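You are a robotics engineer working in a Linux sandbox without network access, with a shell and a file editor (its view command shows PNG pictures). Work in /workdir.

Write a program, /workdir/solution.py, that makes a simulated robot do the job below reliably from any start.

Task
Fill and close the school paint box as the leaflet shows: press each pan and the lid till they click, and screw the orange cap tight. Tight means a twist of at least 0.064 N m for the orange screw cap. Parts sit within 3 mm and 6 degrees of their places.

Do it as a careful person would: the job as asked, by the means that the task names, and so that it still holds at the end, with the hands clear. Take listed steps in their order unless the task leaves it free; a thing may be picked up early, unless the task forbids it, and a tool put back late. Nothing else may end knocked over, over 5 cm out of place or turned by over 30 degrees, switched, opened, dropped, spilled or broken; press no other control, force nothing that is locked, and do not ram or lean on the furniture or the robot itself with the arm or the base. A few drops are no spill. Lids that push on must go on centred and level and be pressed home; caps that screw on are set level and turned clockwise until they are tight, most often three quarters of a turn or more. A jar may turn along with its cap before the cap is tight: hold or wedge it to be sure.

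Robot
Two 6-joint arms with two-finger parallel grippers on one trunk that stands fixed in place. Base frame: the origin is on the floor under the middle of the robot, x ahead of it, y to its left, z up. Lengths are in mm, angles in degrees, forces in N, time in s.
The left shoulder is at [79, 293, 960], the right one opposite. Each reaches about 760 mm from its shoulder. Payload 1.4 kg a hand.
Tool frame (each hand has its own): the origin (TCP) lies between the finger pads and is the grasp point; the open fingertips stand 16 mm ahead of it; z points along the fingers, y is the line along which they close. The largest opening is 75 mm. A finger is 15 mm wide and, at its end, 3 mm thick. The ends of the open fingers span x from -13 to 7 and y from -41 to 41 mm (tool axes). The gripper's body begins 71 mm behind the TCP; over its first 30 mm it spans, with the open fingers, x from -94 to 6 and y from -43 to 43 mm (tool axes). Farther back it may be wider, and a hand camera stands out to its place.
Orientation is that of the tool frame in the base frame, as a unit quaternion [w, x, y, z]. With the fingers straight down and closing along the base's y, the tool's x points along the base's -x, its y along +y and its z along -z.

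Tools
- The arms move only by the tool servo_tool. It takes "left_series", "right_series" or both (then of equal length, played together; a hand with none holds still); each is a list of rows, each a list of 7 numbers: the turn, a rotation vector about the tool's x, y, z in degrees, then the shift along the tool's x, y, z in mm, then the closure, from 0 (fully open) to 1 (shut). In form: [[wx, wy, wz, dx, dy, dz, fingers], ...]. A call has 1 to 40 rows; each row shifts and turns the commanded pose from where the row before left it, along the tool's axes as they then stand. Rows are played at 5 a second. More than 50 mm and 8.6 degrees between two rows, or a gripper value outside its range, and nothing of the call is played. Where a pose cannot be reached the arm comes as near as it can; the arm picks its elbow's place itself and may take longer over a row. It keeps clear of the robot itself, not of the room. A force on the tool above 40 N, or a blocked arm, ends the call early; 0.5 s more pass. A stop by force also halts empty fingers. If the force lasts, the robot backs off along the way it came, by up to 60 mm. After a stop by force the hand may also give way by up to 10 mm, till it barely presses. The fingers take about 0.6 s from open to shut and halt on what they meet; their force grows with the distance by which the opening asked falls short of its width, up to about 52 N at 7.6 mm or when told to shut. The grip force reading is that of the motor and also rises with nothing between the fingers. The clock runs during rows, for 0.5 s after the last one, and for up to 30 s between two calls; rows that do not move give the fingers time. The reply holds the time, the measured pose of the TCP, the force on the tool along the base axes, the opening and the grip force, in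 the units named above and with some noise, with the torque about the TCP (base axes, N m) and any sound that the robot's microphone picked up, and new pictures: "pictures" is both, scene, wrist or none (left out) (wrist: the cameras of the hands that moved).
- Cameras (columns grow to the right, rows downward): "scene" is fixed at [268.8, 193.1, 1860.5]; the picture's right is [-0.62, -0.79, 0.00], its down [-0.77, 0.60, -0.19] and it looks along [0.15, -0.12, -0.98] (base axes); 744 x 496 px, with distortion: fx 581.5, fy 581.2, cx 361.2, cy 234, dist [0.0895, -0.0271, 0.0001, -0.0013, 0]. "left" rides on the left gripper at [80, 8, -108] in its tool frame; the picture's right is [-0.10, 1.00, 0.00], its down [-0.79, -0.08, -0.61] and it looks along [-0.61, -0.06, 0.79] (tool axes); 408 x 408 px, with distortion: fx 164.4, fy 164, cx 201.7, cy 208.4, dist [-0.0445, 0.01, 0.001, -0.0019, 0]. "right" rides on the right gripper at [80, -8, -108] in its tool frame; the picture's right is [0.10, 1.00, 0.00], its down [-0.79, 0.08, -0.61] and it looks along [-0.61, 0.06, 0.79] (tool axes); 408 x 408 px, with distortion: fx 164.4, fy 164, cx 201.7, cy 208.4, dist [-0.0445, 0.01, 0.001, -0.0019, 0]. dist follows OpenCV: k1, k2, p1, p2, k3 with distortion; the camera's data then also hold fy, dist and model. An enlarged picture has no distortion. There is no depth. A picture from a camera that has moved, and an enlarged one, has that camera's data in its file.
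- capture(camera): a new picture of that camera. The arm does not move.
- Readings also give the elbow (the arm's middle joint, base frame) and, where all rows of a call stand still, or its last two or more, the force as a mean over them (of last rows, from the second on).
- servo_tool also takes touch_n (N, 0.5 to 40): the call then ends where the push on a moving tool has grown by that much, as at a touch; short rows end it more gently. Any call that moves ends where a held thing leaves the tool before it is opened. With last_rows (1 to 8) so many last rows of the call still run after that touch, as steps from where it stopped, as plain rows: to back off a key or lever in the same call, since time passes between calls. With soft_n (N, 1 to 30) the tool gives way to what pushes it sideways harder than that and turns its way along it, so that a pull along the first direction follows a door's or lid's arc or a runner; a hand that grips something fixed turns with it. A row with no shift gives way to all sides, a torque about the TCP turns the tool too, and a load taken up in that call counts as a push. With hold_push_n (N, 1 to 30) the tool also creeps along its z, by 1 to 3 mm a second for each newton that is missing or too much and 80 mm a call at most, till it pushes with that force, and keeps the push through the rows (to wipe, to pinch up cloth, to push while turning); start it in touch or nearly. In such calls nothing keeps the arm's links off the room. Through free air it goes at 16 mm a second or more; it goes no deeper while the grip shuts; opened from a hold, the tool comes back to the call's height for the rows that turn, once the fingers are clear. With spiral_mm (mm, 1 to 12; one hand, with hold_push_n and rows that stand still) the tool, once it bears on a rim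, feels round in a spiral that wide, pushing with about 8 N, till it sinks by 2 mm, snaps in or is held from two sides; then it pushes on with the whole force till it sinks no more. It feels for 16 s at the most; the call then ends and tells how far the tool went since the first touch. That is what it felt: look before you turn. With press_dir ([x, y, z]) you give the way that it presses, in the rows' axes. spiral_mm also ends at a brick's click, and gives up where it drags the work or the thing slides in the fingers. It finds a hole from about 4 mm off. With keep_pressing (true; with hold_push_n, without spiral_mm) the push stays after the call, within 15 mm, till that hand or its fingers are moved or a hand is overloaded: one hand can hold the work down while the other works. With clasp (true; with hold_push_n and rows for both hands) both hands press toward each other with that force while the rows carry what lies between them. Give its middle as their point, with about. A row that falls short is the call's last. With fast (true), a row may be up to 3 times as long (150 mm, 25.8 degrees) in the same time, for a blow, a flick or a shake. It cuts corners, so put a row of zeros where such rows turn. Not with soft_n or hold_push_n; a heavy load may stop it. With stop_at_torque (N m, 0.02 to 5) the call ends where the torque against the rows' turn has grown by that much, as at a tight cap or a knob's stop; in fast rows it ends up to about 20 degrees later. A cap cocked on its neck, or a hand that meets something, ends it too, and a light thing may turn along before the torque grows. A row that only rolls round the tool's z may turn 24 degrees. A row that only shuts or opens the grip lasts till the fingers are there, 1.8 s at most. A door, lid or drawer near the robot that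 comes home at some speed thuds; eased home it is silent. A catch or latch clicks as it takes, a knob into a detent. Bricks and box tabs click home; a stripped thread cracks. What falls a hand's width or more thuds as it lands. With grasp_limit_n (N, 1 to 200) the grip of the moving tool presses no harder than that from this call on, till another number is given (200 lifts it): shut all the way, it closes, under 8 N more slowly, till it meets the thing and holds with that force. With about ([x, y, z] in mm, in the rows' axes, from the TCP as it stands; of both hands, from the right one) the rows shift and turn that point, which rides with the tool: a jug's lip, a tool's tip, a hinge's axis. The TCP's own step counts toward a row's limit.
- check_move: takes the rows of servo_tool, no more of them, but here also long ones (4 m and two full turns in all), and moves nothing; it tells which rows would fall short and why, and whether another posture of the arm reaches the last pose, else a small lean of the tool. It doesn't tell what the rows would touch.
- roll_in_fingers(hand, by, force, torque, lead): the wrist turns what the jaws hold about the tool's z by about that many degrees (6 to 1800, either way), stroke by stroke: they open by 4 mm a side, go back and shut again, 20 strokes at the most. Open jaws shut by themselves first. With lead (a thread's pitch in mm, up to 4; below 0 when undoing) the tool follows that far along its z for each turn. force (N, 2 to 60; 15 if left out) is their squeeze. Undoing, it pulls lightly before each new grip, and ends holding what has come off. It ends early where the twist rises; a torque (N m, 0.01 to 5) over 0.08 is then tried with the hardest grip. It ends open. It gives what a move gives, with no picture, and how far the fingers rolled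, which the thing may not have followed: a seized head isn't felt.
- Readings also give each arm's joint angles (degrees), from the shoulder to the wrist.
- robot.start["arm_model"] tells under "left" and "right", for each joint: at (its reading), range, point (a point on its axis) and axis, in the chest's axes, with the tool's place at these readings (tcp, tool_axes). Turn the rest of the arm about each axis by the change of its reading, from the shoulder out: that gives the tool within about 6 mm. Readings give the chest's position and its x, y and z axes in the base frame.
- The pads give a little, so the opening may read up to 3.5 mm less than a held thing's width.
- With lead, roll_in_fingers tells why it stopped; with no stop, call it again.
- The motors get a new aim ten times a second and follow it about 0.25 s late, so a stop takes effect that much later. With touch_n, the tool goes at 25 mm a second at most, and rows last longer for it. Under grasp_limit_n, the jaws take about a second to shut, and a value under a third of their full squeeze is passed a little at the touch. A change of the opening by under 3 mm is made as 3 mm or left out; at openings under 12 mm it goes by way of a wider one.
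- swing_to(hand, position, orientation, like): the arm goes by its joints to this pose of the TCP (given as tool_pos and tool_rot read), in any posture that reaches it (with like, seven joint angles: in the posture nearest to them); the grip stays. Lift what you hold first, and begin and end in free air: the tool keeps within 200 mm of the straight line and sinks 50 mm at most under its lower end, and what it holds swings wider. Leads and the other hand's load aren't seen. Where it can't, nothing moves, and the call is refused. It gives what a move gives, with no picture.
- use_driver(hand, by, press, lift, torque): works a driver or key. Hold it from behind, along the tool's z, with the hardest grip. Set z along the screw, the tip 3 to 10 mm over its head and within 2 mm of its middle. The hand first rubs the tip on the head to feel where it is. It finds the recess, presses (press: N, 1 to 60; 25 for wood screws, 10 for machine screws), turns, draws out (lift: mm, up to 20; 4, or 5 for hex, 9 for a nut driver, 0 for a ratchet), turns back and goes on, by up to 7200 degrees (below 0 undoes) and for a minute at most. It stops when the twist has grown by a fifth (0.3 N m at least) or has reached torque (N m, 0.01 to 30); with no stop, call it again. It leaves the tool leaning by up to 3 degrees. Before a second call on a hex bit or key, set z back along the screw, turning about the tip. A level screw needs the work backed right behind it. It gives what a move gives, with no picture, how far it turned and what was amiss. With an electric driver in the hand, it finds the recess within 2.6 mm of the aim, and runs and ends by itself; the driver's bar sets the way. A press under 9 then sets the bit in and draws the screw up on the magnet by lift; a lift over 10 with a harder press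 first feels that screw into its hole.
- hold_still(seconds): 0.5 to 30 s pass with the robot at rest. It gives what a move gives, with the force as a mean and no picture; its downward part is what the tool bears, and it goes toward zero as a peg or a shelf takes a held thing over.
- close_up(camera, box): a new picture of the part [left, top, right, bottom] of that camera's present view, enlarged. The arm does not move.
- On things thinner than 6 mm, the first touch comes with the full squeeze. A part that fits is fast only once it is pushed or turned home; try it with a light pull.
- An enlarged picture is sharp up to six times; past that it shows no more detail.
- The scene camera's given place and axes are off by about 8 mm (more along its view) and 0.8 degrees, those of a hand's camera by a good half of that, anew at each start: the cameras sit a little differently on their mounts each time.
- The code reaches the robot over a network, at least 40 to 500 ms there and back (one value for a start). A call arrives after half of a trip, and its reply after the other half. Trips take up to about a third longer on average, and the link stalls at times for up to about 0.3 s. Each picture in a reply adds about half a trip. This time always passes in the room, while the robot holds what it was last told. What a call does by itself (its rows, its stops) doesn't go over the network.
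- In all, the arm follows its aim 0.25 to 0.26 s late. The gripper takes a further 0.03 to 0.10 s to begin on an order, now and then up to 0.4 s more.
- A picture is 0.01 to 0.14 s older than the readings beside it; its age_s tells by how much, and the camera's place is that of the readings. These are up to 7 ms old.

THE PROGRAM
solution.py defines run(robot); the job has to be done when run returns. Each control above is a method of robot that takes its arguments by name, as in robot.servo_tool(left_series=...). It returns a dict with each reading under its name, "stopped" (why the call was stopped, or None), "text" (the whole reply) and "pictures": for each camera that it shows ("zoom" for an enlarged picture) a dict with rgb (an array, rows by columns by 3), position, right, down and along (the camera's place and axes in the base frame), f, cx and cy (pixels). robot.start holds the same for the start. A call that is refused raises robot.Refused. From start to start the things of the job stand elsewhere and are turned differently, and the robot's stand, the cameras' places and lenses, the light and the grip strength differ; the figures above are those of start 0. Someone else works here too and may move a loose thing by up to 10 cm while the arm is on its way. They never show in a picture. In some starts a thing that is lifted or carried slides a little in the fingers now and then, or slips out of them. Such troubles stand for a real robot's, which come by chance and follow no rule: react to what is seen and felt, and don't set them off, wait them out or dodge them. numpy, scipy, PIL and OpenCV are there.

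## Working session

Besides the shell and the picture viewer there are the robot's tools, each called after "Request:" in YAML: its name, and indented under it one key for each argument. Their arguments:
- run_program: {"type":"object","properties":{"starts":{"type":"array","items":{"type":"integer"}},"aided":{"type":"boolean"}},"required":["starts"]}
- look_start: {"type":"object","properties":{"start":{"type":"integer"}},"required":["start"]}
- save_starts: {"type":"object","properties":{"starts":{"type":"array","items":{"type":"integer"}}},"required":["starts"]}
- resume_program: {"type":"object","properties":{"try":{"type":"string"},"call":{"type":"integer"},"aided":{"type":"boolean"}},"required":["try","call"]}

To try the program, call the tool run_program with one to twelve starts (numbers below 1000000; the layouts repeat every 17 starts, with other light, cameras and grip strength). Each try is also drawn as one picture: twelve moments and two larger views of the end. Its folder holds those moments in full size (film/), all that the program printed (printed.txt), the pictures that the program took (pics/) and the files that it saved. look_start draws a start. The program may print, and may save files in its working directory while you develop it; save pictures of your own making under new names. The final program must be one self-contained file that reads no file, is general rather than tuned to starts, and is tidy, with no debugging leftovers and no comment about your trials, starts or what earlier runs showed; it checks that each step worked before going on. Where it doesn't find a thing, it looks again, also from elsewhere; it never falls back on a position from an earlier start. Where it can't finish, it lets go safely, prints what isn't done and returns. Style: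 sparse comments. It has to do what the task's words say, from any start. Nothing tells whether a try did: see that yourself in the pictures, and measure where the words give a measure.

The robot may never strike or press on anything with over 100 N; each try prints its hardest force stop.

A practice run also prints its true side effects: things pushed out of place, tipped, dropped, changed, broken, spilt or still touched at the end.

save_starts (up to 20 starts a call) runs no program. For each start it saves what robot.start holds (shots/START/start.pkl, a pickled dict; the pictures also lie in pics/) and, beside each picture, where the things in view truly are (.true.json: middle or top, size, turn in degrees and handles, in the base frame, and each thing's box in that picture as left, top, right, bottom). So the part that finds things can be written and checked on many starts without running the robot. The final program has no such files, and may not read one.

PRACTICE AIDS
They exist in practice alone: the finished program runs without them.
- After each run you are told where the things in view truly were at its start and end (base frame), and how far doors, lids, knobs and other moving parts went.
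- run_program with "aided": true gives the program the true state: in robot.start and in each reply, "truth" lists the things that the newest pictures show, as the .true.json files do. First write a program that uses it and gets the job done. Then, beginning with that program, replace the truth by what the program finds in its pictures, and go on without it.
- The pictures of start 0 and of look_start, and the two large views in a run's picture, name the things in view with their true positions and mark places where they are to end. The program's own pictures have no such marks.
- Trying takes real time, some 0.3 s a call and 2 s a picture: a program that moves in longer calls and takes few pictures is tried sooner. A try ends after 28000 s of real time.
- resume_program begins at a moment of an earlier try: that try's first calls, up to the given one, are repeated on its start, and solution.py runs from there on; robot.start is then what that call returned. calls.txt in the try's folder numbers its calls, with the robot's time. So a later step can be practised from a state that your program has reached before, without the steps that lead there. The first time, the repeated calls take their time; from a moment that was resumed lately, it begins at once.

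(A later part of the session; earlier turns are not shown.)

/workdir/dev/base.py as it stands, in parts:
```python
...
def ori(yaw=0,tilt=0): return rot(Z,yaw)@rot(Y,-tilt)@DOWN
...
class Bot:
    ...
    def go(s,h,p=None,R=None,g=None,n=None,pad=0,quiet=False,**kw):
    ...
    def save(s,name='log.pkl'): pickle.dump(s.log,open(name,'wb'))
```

Request:
run_program:
  starts: [5]

```text
start 5: the program ran to its end; ended at 95 s after 137 calls; force stops 0; side effects: none; picture: runs/004_start5/film.png
truly, at the start (base frame, mm): paint brush middle [351.0, 370.0, 764.0], turned -90.0 degrees; yellow dabber middle [294.0, 227.0, 761.0], turned -33.0 degrees; green eraser middle [307.0, 153.0, 759.0], turned 25.0 degrees; square water well middle [251.0, 290.0, 758.0], turned -1.0 degrees; white paint pan middle [238.0, -143.0, 747.0], turned -42.0 degrees; yellow paint pan middle [363.0, -236.0, 759.0], turned 21.0 degrees; orange paint pan middle [497.0, -99.0, 759.0], turned 52.0 degrees; red paint pan middle [410.0, -95.0, 759.0], turned -90.0 degrees; pink paint pan middle [434.0, -223.0, 759.0], turned 150.0 degrees; purple paint pan middle [500.0, -163.0, 759.0], turned -28.0 degrees; blue paint pan middle [237.0, -200.0, 747.0], turned 154.0 degrees; teal paint pan middle [341.0, -323.0, 759.0], turned -96.0 degrees; green paint pan middle [284.0, -184.0, 759.0], turned -88.0 degrees; brown paint pan middle [241.0, -255.0, 747.0], turned 65.0 degrees; grey paint pan middle [306.0, -251.0, 759.0], turned -147.0 degrees; black paint pan middle [402.0, -290.0, 759.0], turned -115.0 degrees
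truly, at the end (base frame, mm): paint brush middle [351.0, 370.0, 764.0], turned -90.0 degrees; yellow dabber middle [294.0, 227.0, 761.0], turned -33.0 degrees; green eraser middle [307.0, 153.0, 759.0], turned 25.0 degrees; square water well middle [251.0, 290.0, 758.0], turned -1.0 degrees; white paint pan middle [238.0, -143.0, 747.0], turned -42.0 degrees; yellow paint pan middle [363.0, -236.0, 759.0], turned 21.0 degrees; orange paint pan middle [497.0, -99.0, 759.0], turned 52.0 degrees; red paint pan middle [410.0, -95.0, 759.0], turned -90.0 degrees; pink paint pan middle [434.0, -223.0, 759.0], turned 150.0 degrees; purple paint pan middle [500.0, -163.0, 759.0], turned -28.0 degrees; blue paint pan middle [237.0, -200.0, 747.0], turned 154.0 degrees; teal paint pan middle [341.0, -323.0, 759.0], turned -96.0 degrees; green paint pan middle [284.0, -184.0, 759.0], turned -88.0 degrees; brown paint pan middle [241.0, -255.0, 747.0], turned 65.0 degrees; grey paint pan middle [306.0, -251.0, 759.0], turned -147.0 degrees; black paint pan middle [402.0, -290.0, 759.0], turned -115.0 degrees
.2] F [1.9, -0.4, -0.2] [-0.01, -0.02, -0.06] w 75.0 0.2  t 70.6 
l n 1 cmd [396.  85. 850.] err [-10.8   1.3   0.3] [ 0.1 -3.6  0.2] F [1.7, -0.9, -0.3] [0.01, 0.03, -0.01] w 75.0 0.0  t 71.8 
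l n 1 cmd [396.  86. 850.] err [-11.4   1.2   0. ] [ 0.1 -3.6  0.3] F [-1.2, 0.7, -1.4] [-0.01, 0.0, -0.05] w 75.0 0.0  t 73.1 
l n 1 cmd [396.  87. 850.] err [-11.2   0.4   0.1] [ 0.1 -3.6  0.3] F [0.4, 0.5, 0.3] [-0.03, -0.01, -0.02] w 75.0 0.0  t 74.4 
l n 1 cmd [396.  88. 850.] err [-11.2   0.2   0.2] [ 0.1 -3.7  0.3] F [1.0, -1.0, -1.1] [-0.02, 0.0, 0.02] w 75.0 0.0  t 75.7 
l n 1 cmd [396.  89. 850.] err [-10.9   0.1  -0.4] [ 0.1 -3.7  0.3] F [2.0, -1.9, 1.1] [0.04, 0.07, 0.02] w 75.0 0.0  t 76.9 
l n 1 cmd [396.  90. 850.] err [-11.3  -0.9  -0.1] [ 0.1 -3.7  0.3] F [1.2, -0.9, -0.3] [0.01, 0.04, 0.0] w 75.0 0.1  t 78.1 
l n 1 cmd [396.  89. 850.] err [-11.6   0.1  -0.1] [ 0.1 -3.7  0.3] F [0.0, -0.3, -0.4] [-0.04, -0.03, -0.01] w 75.0 0.0  t 79.4 
l n 1 cmd [396.  88. 850.] err [-11.6   1.1  -0.1] [ 0.1 -3.7  0.2] F [0.7, -0.3, 0.8] [-0.01, 0.02, 0.03] w 75.0 0.0  t 80.7 
l n 1 cmd [396.  87. 850.] err [-11.7   1.6   0.1] [ 0.1 -3.7  0.2] F [-0.4, -0.2, -0.7] [-0.06, 0.03, -0.01] w 75.0 0.0  t 81.9 
l n 1 cmd [396.  86. 850.] err [-11.7   2.    0.3] [ 0.1 -3.7  0.2] F [-0.8, -0.2, 0.1] [-0.01, 0.02, -0.03] w 75.0 0.1  t 83.2 
l n 1 cmd [396.  85. 850.] err [-11.2   1.6   1.5] [ 0.  -3.9  0.3] F [-0.2, 0.0, 0.0] [-0.06, -0.01, -0.01] w 75.0 0.1  t 84.5 
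l n 1 cmd [396.  85. 851.] err [-11.2   1.5   1.4] [ 0.  -3.8  0.2] F [-0.1, 0.7, -1.0] [-0.04, -0.04, -0.01] w 75.0 0.0  t 85.8 
l n 1 cmd [396.  85. 852.] err [-11.4   1.6   0.9] [ 0.  -3.8  0.2] F [-0.9, 0.9, -0.9] [-0.03, 0.02, 0.0] w 75.0 0.0  t 87.0 
l n 1 cmd [396.  85. 853.] err [-11.4   1.6  -0.2] [ 0.  -3.8  0.2] F [0.2, 0.2, -0.2] [-0.03, -0.01, -0.03] w 75.0 0.0  t 88.3 
l n 1 cmd [396.  85. 854.] err [-11.8   1.9  -0.7] [ 0.1 -3.7  0.2] F [-0.3, 0.2, -0.5] [-0.05, 0.0, -0.01] w 75.0 0.1  t 89.5 
l n 1 cmd [396.  85. 853.] err [-11.6   2.1   0.2] [ 0.1 -3.7  0.2] F [0.0, -0.3, -0.2] [-0.03, 0.04, -0.01] w 75.0 0.1  t 90.9 
l n 1 cmd [396.  85. 852.] err [-11.1   1.2   0.8] [ 0.  -3.8  0.2] F [-0.6, 0.2, 0.9] [-0.04, 0.0, -0.03] w 75.0 0.0  t 92.2 
l n 1 cmd [396.  85. 851.] err [-11.1   1.3   1.9] [ 0.  -3.8  0.3] F [0.2, 0.2, -0.2] [0.01, 0.02, -0.01] w 75.0 0.1  t 93.5 
l n 1 cmd [396.  85. 850.] err [-11.2   1.3   2. ] [ 0.  -3.8  0.2] F [-0.2, 1.2, -0.6] [-0.02, 0.04, -0.05] w 75.0 0.2  t 94.8
```

```bash
cd /workdir; d=$(ls -d runs/*|tail -1); cat $d/printed.txt; ls $d; du -sh $d; df -h /workdir
```

```text
r n 10 cmd [ 300. -400.  930.] err [-1.5  1.8 -0.7] [-0.1  0.1 -0.1] F [-3.0, 2.0, -1.4] [-0.01, 0.02, -0.04] w 75.0 0.1  t 2.6 
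l n 9 cmd [300. 400. 930.] err [-2.  -0.6  0.6] [0.5 0.  0.2] F [0.1, -1.6, -0.1] [0.0, 0.05, 0.05] w 75.0 0.0  t 5.2 
l n 12 cmd [400.  85. 880.] err [-0.5 -0.8 -0.5] [-0.2 -0.1  0.1] F [-4.1, 1.1, 0.0] [-0.04, -0.01, -0.01] w 75.0 0.1  t 8.5 
l n 3 cmd [440.  85. 860.] err [-11.5   0.3   5.7] [-0.1 -4.3  0. ] F [-3.9, 1.0, -0.3] [0.0, -0.03, 0.04] w 75.0 0.1  t 11.5 ['left hand out of reach, approached as far as the arm can: row 3 (row 3: joint 4 at its end (1 is at the shoulder); short by 12.0 mm and 4.0 degrees)']
l n 5 cmd [380.  85. 840.] err [-9.1  1.1 -0.4] [ 0.1 -3.5 -0.2] F [1.8, -0.8, 0.5] [-0.01, 0.03, 0.0] w 75.0 0.1  t 15.2 
l n 7 cmd [400.  85. 830.] err [-7.8  0.9  3.8] [-0.1 -4.2  0.1] F [-2.2, 1.2, 0.2] [0.0, 0.02, 0.02] w 75.0 0.0  t 19.1 
l n 8 cmd [400.  85. 830.] err [-8.7  1.7  0.4] [ 0.2 -3.9  0.4] F [0.5, -0.6, 0.0] [0.01, -0.01, 0.03] w 75.0 0.0  t 23.3 
l n 19 cmd [400.  85. 830.] err [-9.6 -0.2  0.2] [ 0.1 -3.6 -0.1] F [1.4, 0.2, 0.6] [-0.01, 0.02, -0.02] w 75.0 0.0  t 29.7 
l n 5 cmd [400.  85. 830.] err [-9.1  1.  -0.2] [ 0.2 -3.9 -0. ] F [1.1, -0.2, -0.3] [0.0, 0.0, -0.02] w 75.0 0.1  t 33.3 
l n 11 cmd [380.  30. 810.] err [-6.9  1.7  2.5] [-0.1 -4.1  0.3] F [-1.2, 1.4, 0.3] [0.0, 0.0, 0.0] w 75.0 0.1  t 38.1 
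l n 4 cmd [380. 140. 810.] err [-7.3  2.3 -0.9] [ 0.5 -3.8  0.2] F [-1.4, 1.0, -0.9] [0.04, 0.0, 0.03] w 75.0 0.0  t 41.5 
l n 5 cmd [420.  85. 810.] err [-7.4  1.8  2. ] [ 0.2 -3.6  0.2] F [0.8, -1.5, -0.5] [0.01, 0.01, -0.01] w 75.0 0.1  t 45.1 
l n 6 cmd [450.  20. 810.] err [-9.3  2.1  6.3] [-0.2 -4.5  0. ] F [-2.3, 1.8, -0.7] [-0.04, -0.03, 0.01] w 75.0 0.2  t 48.8 
l n 4 cmd [450. 140. 810.] err [-7.8  1.9  4.2] [ 0.1 -3.3  0.3] F [2.7, -0.4, 0.5] [0.0, 0.04, -0.01] w 75.0 0.0  t 52.3 
l n 3 cmd [400.  85. 850.] err [-11.5   1.6   2.2] [ 0.1 -3.7  0.1] F [5.6, -1.8, 0.2] [-0.05, 0.06, -0.05] w 75.0 0.2  t 55.5 
l n 1 cmd [400.  85. 850.] err [-11.6   2.3   1.3] [ 0.1 -3.6  0.2] F [1.6, -1.4, 0.0] [0.0, 0.04, 0.0] w 75.0 0.0  t 56.5 
l n 1 cmd [401.  85. 850.] err [-11.8   2.3   2.2] [ 0.1 -3.7  0.2] F [-1.6, 0.8, -0.6] [0.0, -0.02, -0.01] w 75.0 0.1  t 57.8 
l n 1 cmd [402.  85. 850.] err [-11.3   1.7   3.4] [-0.1 -4.   0.2] F [0.4, 1.5, -0.2] [-0.03, 0.01, -0.02] w 75.0 0.0  t 59.0 
l n 1 cmd [403.  85. 850.] err [-11.5   0.8   3.4] [-0.1 -4.1  0.2] F [-1.2, 0.4, -0.1] [0.02, 0.0, 0.03] w 75.0 0.0  t 60.2 
l n 1 cmd [404.  85. 850.] err [-11.1   0.3   4.1] [-0.1 -4.1  0.3] F [-2.0, 0.8, 0.1] [0.0, 0.07, -0.02] w 75.0 0.0  t 61.6 
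l n 1 cmd [403.  85. 850.] err [-10.7  -0.3   4. ] [-0.2 -4.2  0.1] F [4.4, -2.8, -0.2] [-0.02, 0.05, -0.07] w 75.0 0.1  t 62.8 
l n 1 cmd [402.  85. 850.] err [-11.    0.9   2.5] [ 0.  -3.9  0.2] F [0.8, -0.9, -0.2] [0.0, 0.03, -0.02] w 75.0 0.0  t 64.1 
l n 1 cmd [401.  85. 850.] err [-10.1   0.8   2.4] [ 0.  -3.9  0.2] F [1.6, -0.3, -0.4] [0.0, 0.03, 0.01] w 75.0 0.1  t 65.4 
l n 1 cmd [400.  85. 850.] err [-10.9   1.7   0.3] [ 0.1 -3.6  0.2] F [2.0, -0.5, 0.0] [0.0, 0.02, 0.06] w 75.0 0.1  t 66.8 
l n 1 cmd [399.  85. 850.] err [-10.5   1.7   0.5] [ 0.1 -3.6  0.2] F [2.8, -0.3, -0.2] [-0.02, 0.01, -0.05] w 75.0 0.1  t 68.0 
l n 1 cmd [398.  85. 850.] err [-10.3   1.3   0.8] [ 0.1 -3.6  0.2] F [1.5, 0.2, 0.8] [0.01, 0.02, 0.0] w 75.0 0.1  t 69.3 
l n 1 cmd [397.  85. 850.] err [-11.    1.7   0.1] [ 0.1 -3.6  0.2] F [1.9, -0.4, -0.2] [-0.01, -0.02, -0.06] w 75.0 0.2  t 70.6 
l n 1 cmd [396.  85. 850.] err [-10.8   1.3   0.3] [ 0.1 -3.6  0.2] F [1.7, -0.9, -0.3] [0.01, 0.03, -0.01] w 75.0 0.0  t 71.8 
l n 1 cmd [396.  86. 850.] err [-11.4   1.2   0. ] [ 0.1 -3.6  0.3] F [-1.2, 0.7, -1.4] [-0.01, 0.0, -0.05] w 75.0 0.0  t 73.1 
l n 1 cmd [396.  87. 850.] err [-11.2   0.4   0.1] [ 0.1 -3.6  0.3] F [0.4, 0.5, 0.3] [-0.03, -0.01, -0.02] w 75.0 0.0  t 74.4 
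l n 1 cmd [396.  88. 850.] err [-11.2   0.2   0.2] [ 0.1 -3.7  0.3] F [1.0, -1.0, -1.1] [-0.02, 0.0, 0.02] w 75.0 0.0  t 75.7 
l n 1 cmd [396.  89. 850.] err [-10.9   0.1  -0.4] [ 0.1 -3.7  0.3] F [2.0, -1.9, 1.1] [0.04, 0.07, 0.02] w 75.0 0.0  t 76.9 
l n 1 cmd [396.  90. 850.] err [-11.3  -0.9  -0.1] [ 0.1 -3.7  0.3] F [1.2, -0.9, -0.3] [0.01, 0.04, 0.0] w 75.0 0.1  t 78.1 
l n 1 cmd [396.  89. 850.] err [-11.6   0.1  -0.1] [ 0.1 -3.7  0.3] F [0.0, -0.3, -0.4] [-0.04, -0.03, -0.01] w 75.0 0.0  t 79.4 
l n 1 cmd [396.  88. 850.] err [-11.6   1.1  -0.1] [ 0.1 -3.7  0.2] F [0.7, -0.3, 0.8] [-0.01, 0.02, 0.03] w 75.0 0.0  t 80.7 
l n 1 cmd [396.  87. 850.] err [-11.7   1.6   0.1] [ 0.1 -3.7  0.2] F [-0.4, -0.2, -0.7] [-0.06, 0.03, -0.01] w 75.0 0.0  t 81.9 
l n 1 cmd [396.  86. 850.] err [-11.7   2.    0.3] [ 0.1 -3.7  0.2] F [-0.8, -0.2, 0.1] [-0.01, 0.02, -0.03] w 75.0 0.1  t 83.2 
l n 1 cmd [396.  85. 850.] err [-11.2   1.6   1.5] [ 0.  -3.9  0.3] F [-0.2, 0.0, 0.0] [-0.06, -0.01, -0.01] w 75.0 0.1  t 84.5 
l n 1 cmd [396.  85. 851.] err [-11.2   1.5   1.4] [ 0.  -3.8  0.2] F [-0.1, 0.7, -1.0] [-0.04, -0.04, -0.01] w 75.0 0.0  t 85.8 
l n 1 cmd [396.  85. 852.] err [-11.4   1.6   0.9] [ 0.  -3.8  0.2] F [-0.9, 0.9, -0.9] [-0.03, 0.02, 0.0] w 75.0 0.0  t 87.0 
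l n 1 cmd [396.  85. 853.] err [-11.4   1.6  -0.2] [ 0.  -3.8  0.2] F [0.2, 0.2, -0.2] [-0.03, -0.01, -0.03] w 75.0 0.0  t 88.3 
l n 1 cmd [396.  85. 854.] err [-11.8   1.9  -0.7] [ 0.1 -3.7  0.2] F [-0.3, 0.2, -0.5] [-0.05, 0.0, -0.01] w 75.0 0.1  t 89.5 
l n 1 cmd [396.  85. 853.] err [-11.6   2.1   0.2] [ 0.1 -3.7  0.2] F [0.0, -0.3, -0.2] [-0.03, 0.04, -0.01] w 75.0 0.1  t 90.9 
l n 1 cmd [396.  85. 852.] err [-11.1   1.2   0.8] [ 0.  -3.8  0.2] F [-0.6, 0.2, 0.9] [-0.04, 0.0, -0.03] w 75.0 0.0  t 92.2 
l n 1 cmd [396.  85. 851.] err [-11.1   1.3   1.9] [ 0.  -3.8  0.3] F [0.2, 0.2, -0.2] [0.01, 0.02, -0.01] w 75.0 0.1  t 93.5 
l n 1 cmd [396.  85. 850.] err [-11.2   1.3   2. ] [ 0.  -3.8  0.2] F [-0.2, 1.2, -0.6] [-0.02, 0.04, -0.05] w 75.0 0.2  t 94.8 
calls.txt
film
film.png
log.pkl
pics
printed.txt
solution.py
71M	runs/004_start5
Filesystem      Size  Used Avail Use% Mounted on
/dev/vda        252G  1.5G   80G   2% /
```

```bash
cd /workdir; cat > dev/mont.py <<'E'
import sys,pickle,numpy as np,cv2
from PIL import Image
def mont(ims,out,cols=4,labels=None,scale=1):
    ims=[np.ascontiguousarray(i) for i in ims]
    if scale!=1: ims=[cv2.resize(i,None,fx=scale,fy=scale,interpolation=cv2.INTER_CUBIC if scale>1 else cv2.INTER_AREA) for i in ims]
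    h=max(i.shape[0] for i in ims); w=max(i.shape[1] for i in ims)
    rows=(len(ims)+cols-1)//cols
    M=np.zeros((rows*h,cols*w,3),np.uint8)
    for k,i in enumerate(ims):
        i=i.copy()
        if labels: cv2.putText(i,str(labels[k]),(3,14),0,.5,(255,255,0),1,cv2.LINE_AA)
        M[k//cols*h:k//cols*h+i.shape[0],k%cols*w:k%cols*w+i.shape[1]]=i
    Image.fromarray(M).save(out)
def gam(i,g=.7): return (255*(i/255.)**g).astype(np.uint8)
E
python3 - <<'E'
import sys; sys.path.insert(0,'dev')
from mont import *
L=pickle.load(open('runs/004_start5/log.pkl','rb'))
idx=[i for i,l in enumerate(L) if l['tag'].startswith('box')]
mont([gam(L[i]['pic']['rgb']) for i in idx],'/tmp/a.png',4,idx)
idx=[i for i,l in enumerate(L) if l['tag'] in('part2','part4','part7','part9')]
mont([gam(L[i]['pic']['rgb']) for i in idx],'/tmp/b.png',4,idx)
E
```

```text
(no output)
```

View /tmp/a.png

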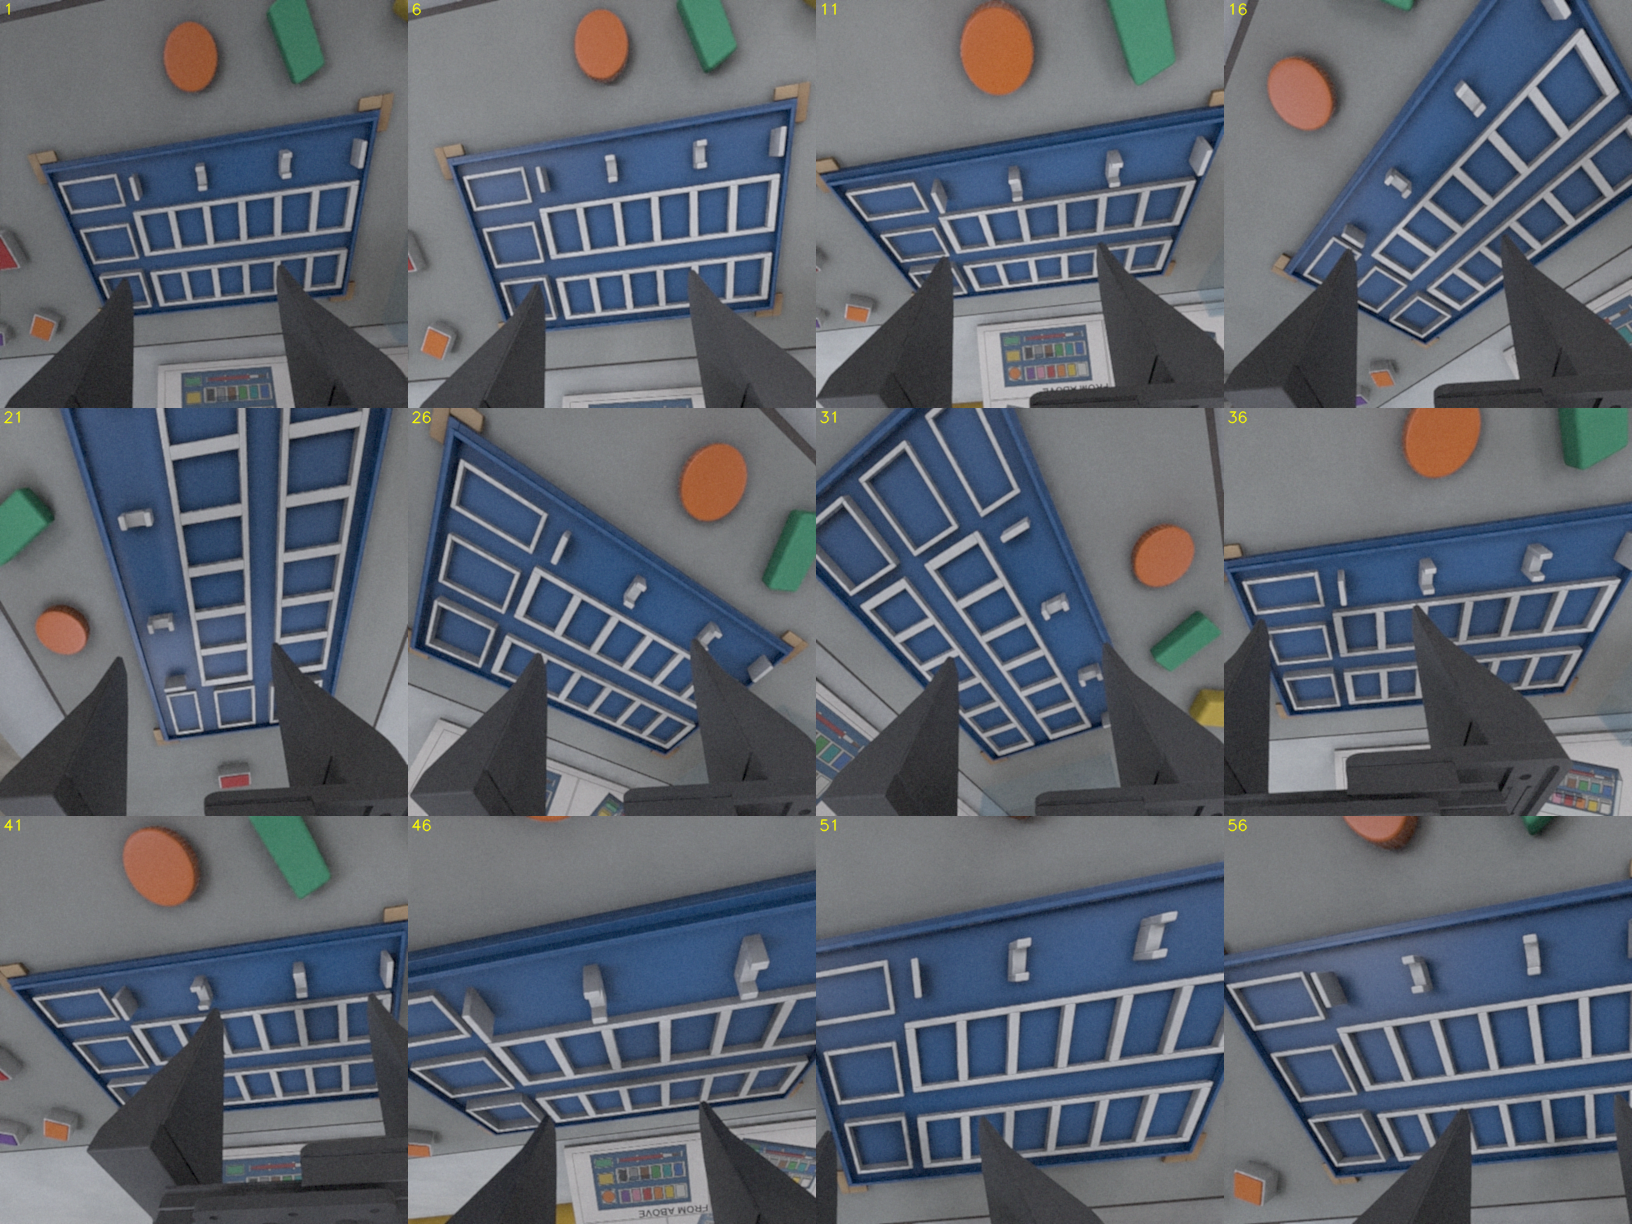

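View /tmp/b.png

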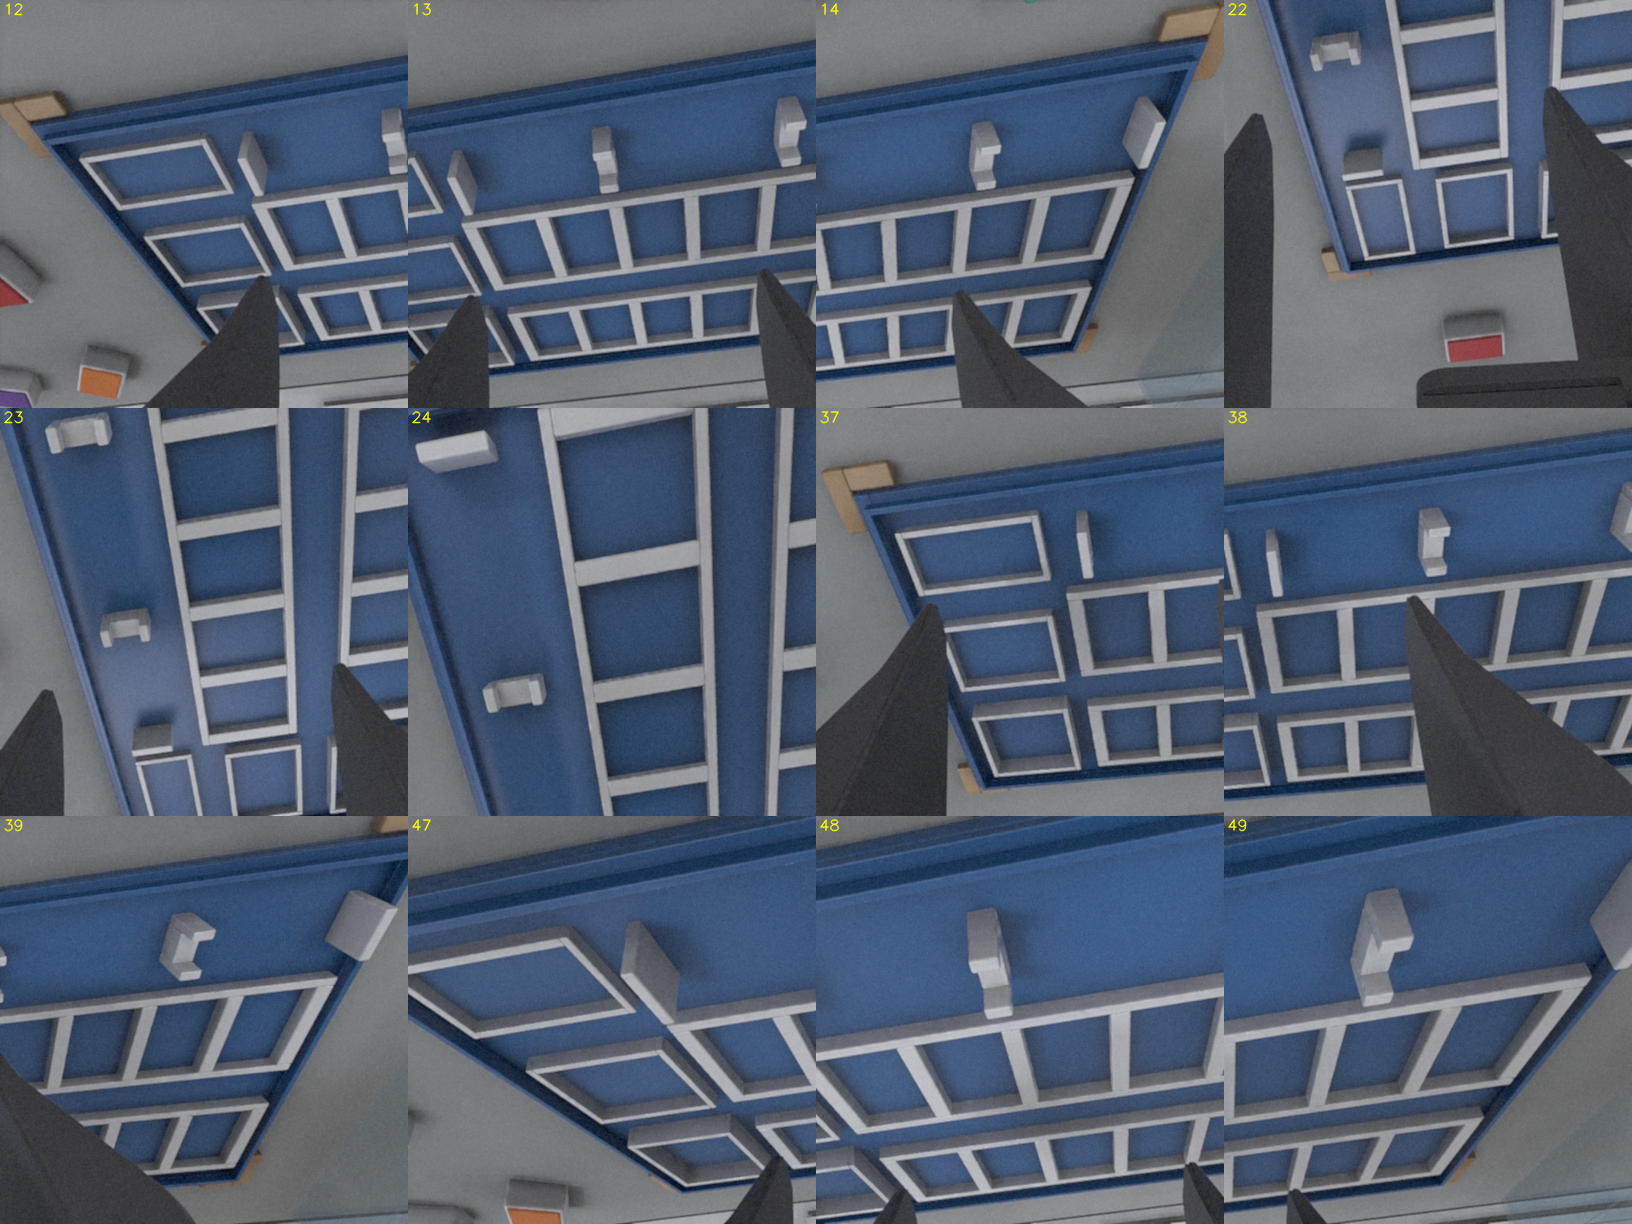

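```bash
cd /workdir; cat > dev/e3.py <<'E'
def run(robot):
    b=Bot(robot)
    b.go('right',[250,-480,930],ori(0,0),quiet=True)
    b.go('left',[200,520,930],ori(0,0),quiet=True)
    c=robot.capture(camera='scene')['pictures']['scene']
    A=np.array([c['right'],c['down'],c['along']])
    def at(P,half,tag):
        v=A@(np.array(P)-c['position']); x=v[:2]/v[2]; x=x*(1+c['dist'][0]*(x@x)); u=x*c['f']+[c['cx'],c['cy']]
        hw=half*c['f']/v[2]
        u=np.clip(u,[hw*1.5,hw],[744-hw*1.5,496-hw])
        z=robot.close_up(camera='scene',box=[int(u[0]-hw*1.5),int(u[1]-hw),int(u[0]+hw*1.5),int(u[1]+hw)])['pictures']['zoom']
        b.log.append(dict(tag=tag,pic=z))
    T={t['name']:t for t in robot.start['truth']}
    br=np.array(T['paint brush']['centre'])
    at(br+[50,-285,0],95,'box'); at(br+[130,0,20],130,'lid'); at(br,70,'brush'); at(br+[30,-550,0],160,'pans')
    for n in ('yellow dabber','green eraser','square water well'):
        if n in T: at(T[n]['centre'],70,n)
    at(br+[50,-285,0],330,'board')
    b.log.append(dict(tag='truth',truth=robot.start['truth']))
    b.save()
E
cat dev/base.py dev/e3.py > solution.py
```

```text
(no output)
```

Request:
run_program:
  starts: [3,20,12]
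  aided: true

```text
start 3: the program ran to its end; ended at 10 s after 11 calls; force stops 0; side effects: none; picture: runs/005_start3/film.png
truly, at the start (base frame, mm): paint brush middle [501.0, 270.0, 764.0], turned -90.0 degrees; yellow dabber middle [402.0, 292.0, 754.0], turned 103.0 degrees; green eraser middle [483.0, 423.0, 754.0], turned 96.0 degrees; square water well middle [696.0, 47.0, 764.0], turned -44.0 degrees; white paint pan middle [582.0, -188.0, 759.0], turned -104.0 degrees; yellow paint pan middle [559.0, -279.0, 759.0], turned -170.0 degrees; orange paint pan middle [643.0, -386.0, 759.0], turned -88.0 degrees; red paint pan middle [429.0, -197.0, 759.0], turned 27.0 degrees; pink paint pan middle [399.0, -323.0, 747.0], turned -151.0 degrees; purple paint pan middle [630.0, -214.0, 759.0], turned -34.0 degrees; blue paint pan middle [630.0, -285.0, 759.0], turned 158.0 degrees; teal paint pan middle [681.0, -312.0, 759.0], turned -117.0 degrees; green paint pan middle [476.0, -227.0, 759.0], turned -96.0 degrees; brown paint pan middle [519.0, -266.0, 759.0], turned 7.0 degrees; grey paint pan middle [423.0, -376.0, 759.0], turned -166.0 degrees; black paint pan middle [525.0, -189.0, 759.0], turned -91.0 degrees
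truly, at the end (base frame, mm): paint brush middle [501.0, 270.0, 764.0], turned -90.0 degrees; yellow dabber middle [402.0, 292.0, 754.0], turned 103.0 degrees; green eraser middle [483.0, 423.0, 754.0], turned 96.0 degrees; square water well middle [696.0, 47.0, 764.0], turned -44.0 degrees; white paint pan middle [582.0, -188.0, 759.0], turned -104.0 degrees; yellow paint pan middle [559.0, -279.0, 759.0], turned -170.0 degrees; orange paint pan middle [643.0, -386.0, 759.0], turned -88.0 degrees; red paint pan middle [429.0, -197.0, 759.0], turned 27.0 degrees; pink paint pan middle [399.0, -323.0, 747.0], turned -151.0 degrees; purple paint pan middle [630.0, -214.0, 759.0], turned -34.0 degrees; blue paint pan middle [630.0, -285.0, 759.0], turned 158.0 degrees; teal paint pan middle [681.0, -312.0, 759.0], turned -117.0 degrees; green paint pan middle [476.0, -227.0, 759.0], turned -96.0 degrees; brown paint pan middle [519.0, -266.0, 759.0], turned 7.0 degrees; grey paint pan middle [423.0, -376.0, 759.0], turned -166.0 degrees; black paint pan middle [525.0, -189.0, 759.0], turned -91.0 degrees

start 20: the program ran to its end; ended at 8 s after 11 calls; force stops 0; side effects: none; picture: runs/005_start20/film.png
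truly, at the start (base frame, mm): paint brush middle [501.0, 270.0, 764.0], turned -90.0 degrees; yellow dabber middle [402.0, 292.0, 754.0], turned 103.0 degrees; green eraser middle [483.0, 423.0, 754.0], turned 96.0 degrees; square water well middle [696.0, 47.0, 764.0], turned -44.0 degrees; white paint pan middle [582.0, -188.0, 759.0], turned -104.0 degrees; yellow paint pan middle [559.0, -279.0, 759.0], turned -170.0 degrees; orange paint pan middle [643.0, -386.0, 759.0], turned -88.0 degrees; red paint pan middle [429.0, -197.0, 759.0], turned 27.0 degrees; pink paint pan middle [399.0, -323.0, 747.0], turned -151.0 degrees; purple paint pan middle [630.0, -214.0, 759.0], turned -34.0 degrees; blue paint pan middle [630.0, -285.0, 759.0], turned 158.0 degrees; teal paint pan middle [681.0, -312.0, 759.0], turned -117.0 degrees; green paint pan middle [476.0, -227.0, 759.0], turned -96.0 degrees; brown paint pan middle [519.0, -266.0, 759.0], turned 7.0 degrees; grey paint pan middle [423.0, -376.0, 759.0], turned -166.0 degrees; black paint pan middle [525.0, -189.0, 759.0], turned -91.0 degrees
truly, at the end (base frame, mm): paint brush middle [501.0, 270.0, 764.0], turned -90.0 degrees; yellow dabber middle [402.0, 292.0, 754.0], turned 103.0 degrees; green eraser middle [483.0, 423.0, 754.0], turned 96.0 degrees; square water well middle [696.0, 47.0, 764.0], turned -44.0 degrees; white paint pan middle [582.0, -188.0, 759.0], turned -104.0 degrees; yellow paint pan middle [559.0, -279.0, 759.0], turned -170.0 degrees; orange paint pan middle [643.0, -386.0, 759.0], turned -88.0 degrees; red paint pan middle [429.0, -197.0, 759.0], turned 27.0 degrees; pink paint pan middle [399.0, -323.0, 747.0], turned -151.0 degrees; purple paint pan middle [630.0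, -214.0, 759.0], turned -34.0 degrees; blue paint pan middle [630.0, -285.0, 759.0], turned 158.0 degrees; teal paint pan middle [681.0, -312.0, 759.0], turned -117.0 degrees; green paint pan middle [476.0, -227.0, 759.0], turned -96.0 degrees; brown paint pan middle [519.0, -266.0, 759.0], turned 7.0 degrees; grey paint pan middle [423.0, -376.0, 759.0], turned -166.0 degrees; black paint pan middle [525.0, -189.0, 759.0], turned -91.0 degrees

start 12: the program ran to its end; ended at 6 s after 11 calls; force stops 0; side effects: none; picture: runs/005_start12/film.png
truly, at the start (base frame, mm): paint brush middle [500.0, 370.0, 764.0], turned -90.0 degrees; yellow dabber middle [483.0, 525.0, 755.0], turned 109.0 degrees; green eraser middle [449.0, 440.0, 759.0], turned 68.0 degrees; square water well middle [353.0, 21.0, 757.0], turned -25.0 degrees; white paint pan middle [651.0, -183.0, 759.0], turned 86.0 degrees; yellow paint pan middle [387.0, -288.0, 747.0], turned -123.0 degrees; orange paint pan middle [458.0, -85.0, 759.0], turned 105.0 degrees; red paint pan middle [390.0, -91.0, 747.0], turned 0.0 degrees; pink paint pan middle [498.0, -230.0, 759.0], turned -38.0 degrees; purple paint pan middle [557.0, -180.0, 759.0], turned -153.0 degrees; blue paint pan middle [533.0, -115.0, 759.0], turned 4.0 degrees; teal paint pan middle [594.0, -293.0, 759.0], turned -26.0 degrees; green paint pan middle [431.0, -226.0, 759.0], turned 180.0 degrees; brown paint pan middle [622.0, -114.0, 759.0], turned -123.0 degrees; grey paint pan middle [482.0, -171.0, 759.0], turned 29.0 degrees; black paint pan middle [664.0, -282.0, 759.0], turned -31.0 degrees
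truly, at the end (base frame, mm): paint brush middle [500.0, 370.0, 764.0], turned -90.0 degrees; yellow dabber middle [483.0, 525.0, 755.0], turned 109.0 degrees; green eraser middle [449.0, 440.0, 759.0], turned 68.0 degrees; square water well middle [353.0, 21.0, 757.0], turned -25.0 degrees; white paint pan middle [651.0, -183.0, 759.0], turned 86.0 degrees; yellow paint pan middle [387.0, -288.0, 747.0], turned -123.0 degrees; orange paint pan middle [458.0, -85.0, 759.0], turned 105.0 degrees; red paint pan middle [390.0, -91.0, 747.0], turned 0.0 degrees; pink paint pan middle [498.0, -230.0, 759.0], turned -38.0 degrees; purple paint pan middle [557.0, -180.0, 759.0], turned -153.0 degrees; blue paint pan middle [533.0, -115.0, 759.0], turned 4.0 degrees; teal paint pan middle [594.0, -293.0, 759.0], turned -26.0 degrees; green paint pan middle [431.0, -226.0, 759.0], turned 180.0 degrees; brown paint pan middle [622.0, -114.0, 759.0], turned -123.0 degrees; grey paint pan middle [482.0, -171.0, 759.0], turned 29.0 degrees; black paint pan middle [664.0, -282.0, 759.0], turned -31.0 degrees
```

```bash
cd /workdir; ls runs; python3 - <<'E'
import sys,glob; sys.path.insert(0,'dev')
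from mont import *
for k,f in enumerate(sorted(glob.glob('runs/00[5-7]*/log.pkl'))):
    L=[l for l in pickle.load(open(f,'rb')) if 'pic' in l]
    mont([gam(l['pic']['rgb']) for l in L],f'/tmp/a{k}.png',2,[l['tag'] for l in L])
E
```

```text
002_start0
003_start0
004_start5
005_start12
005_start20
005_start3
```

View /tmp/a2.png

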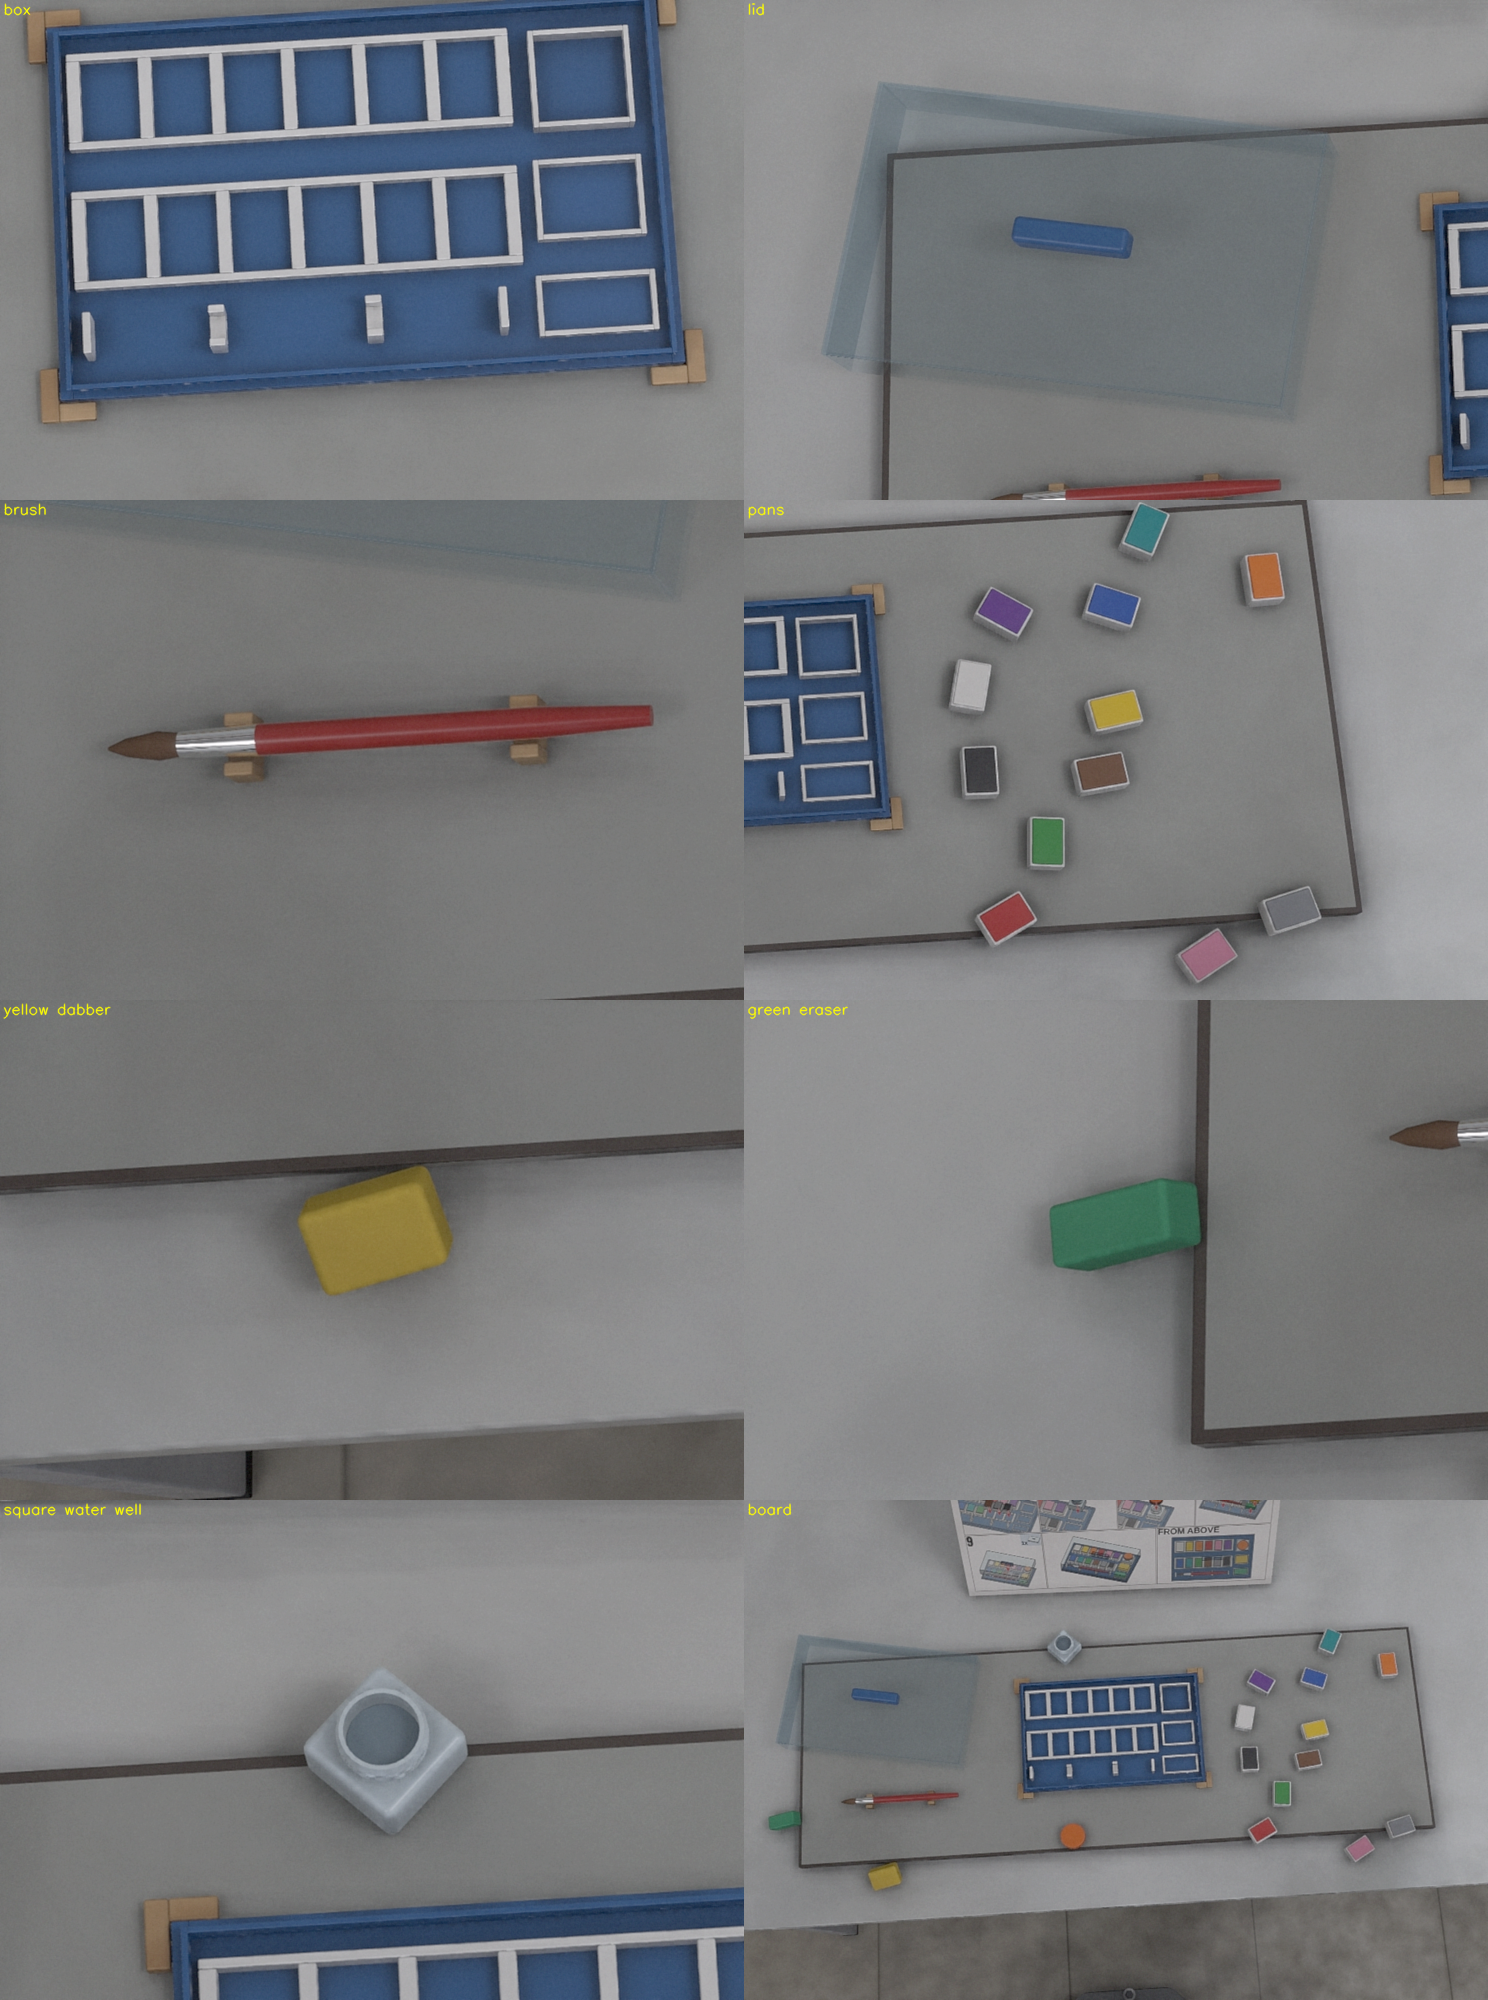

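```bash
cd /workdir; python3 - <<'E'
import sys,glob; sys.path.insert(0,'dev')
from mont import *
np.set_printoptions(precision=2,suppress=True,linewidth=200)
L=pickle.load(open('runs/005_start3/log.pkl','rb'))
T={t['name']:t for t in L[-1]['truth']}
P={l['tag']:l['pic'] for l in L if 'pic' in l}
# solve camera from paint tops
p=P['pans']; im=p['rgb']; hsv=cv2.cvtColor(im,cv2.COLOR_RGB2HSV)
K=lambda p:np.array([[p['f'],0,p['cx']],[0,p['f'],p['cy']],[0,0,1]])
A=np.array([p['right'],p['down'],p['along']]); C=p['position']
obj=[];img=[]
n,lab,st,cen=cv2.connectedComponentsWithStats((hsv[...,1]>70).astype(np.uint8))
for nm,t in T.items():
    if 'pan' not in nm or nm.split()[0] in('white','grey','black'): continue
    X=np.array(t['centre'])+[0,0,7.9]
    v=K(p)@A@(X-C); u=v[:2]/v[2]
    i=min([i for i in range(1,n) if st[i,4]>300],key=lambda i:np.linalg.norm(cen[i]-u))
    obj.append(X); img.append((cen[i]-[p['cx'],p['cy']])/p['f']); print(nm,u,cen[i])
p=P['square water well']; obj.append([696,47,777]); img.append((np.array([383,230])-[p['cx'],p['cy']])/p['f'])
p=P['brush']; obj.append([501,270-76,764]); img.append((np.array([653,215])-[p['cx'],p['cy']])/p['f'])
obj.append([501,270+76,764]); img.append((np.array([108,249])-[p['cx'],p['cy']])/p['f'])
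from scipy.optimize import least_squares
from scipy.spatial.transform import Rotation as Ro
obj=np.array(obj);img=np.array(img)
def res(x):
    v=(obj-C-x[3:])@(Ro.from_rotvec(x[:3]).as_matrix()@A).T
    return np.r_[((v[:,:2]/v[:,2:]-img)*1100/.4).ravel(),x[:3]/.012,x[3:]/8]
x=least_squares(res,np.zeros(6)).x; print(x,res(x)*.4)
A2=Ro.from_rotvec(x[:3]).as_matrix()@A; C2=C+x[3:]
pickle.dump((A2,C2),open('/tmp/cam3.pkl','wb'))
def rect(p,x0,x1,y0,y1,z,s):
    xs,ys=np.meshgrid(np.arange(x1,x0,-1/s),np.arange(y1,y0,-1/s),indexing='ij')
    v=(np.dstack([xs,ys,np.full_like(xs,z)])-C2)@(K(p)@A2).T
    im=gam(cv2.remap(p['rgb'],(v[...,0]/v[...,2]).astype('f4'),(v[...,1]/v[...,2]).astype('f4'),cv2.INTER_CUBIC))
    for xx in range(x0,x1+1,10):
        r=int((x1-xx)*s); cv2.line(im,(0,r),(12,r),(255,255,0)); cv2.putText(im,str(xx),(12,r+4),0,.35,(255,255,0))
    for yy in range(y0,y1+1,10):
        c=int((y1-yy)*s); cv2.line(im,(c,0),(c,12),(255,255,0)); cv2.putText(im,str(yy),(c-10,24),0,.35,(255,255,0))
    return im
Image.fromarray(rect(P['box'],470,640,-160,120,762,5)).save('/tmp/a.png')
Image.fromarray(rect(P['board'],380,740,-460,460,752,1.6)).save('/tmp/b.png')
E
```

```text
yellow paint pan [370.76 208.42] [371.02 209.72]
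orange paint pan [519.8   71.79] [520.65  75.91]
red paint pan [264.05 418.73] [262.66 417.29]
pink paint pan [465.84 453.95] [463.56 454.84]
purple paint pan [258.1  109.76] [260.04 110.73]
blue paint pan [367.36 101.93] [368.74 104.13]
teal paint pan [399.54  24.58] [401.47  27.8 ]
green paint pan [303.78 341.5 ] [303.2  341.23]
brown paint pan [357.64 270.67] [357.22 271.35]
[-0.   -0.    0.01 -6.81  2.61  5.58] [ 0.07  0.09 -0.12 -0.02  0.27  0.14 -0.21 -0.1   0.09  0.03  0.02  0.03  0.   -0.02  0.07  0.01  0.18  0.1  -0.53 -0.17 -0.23 -0.04  0.36 -0.04 -0.11 -0.04  0.35 -0.34  0.13  0.28]
```

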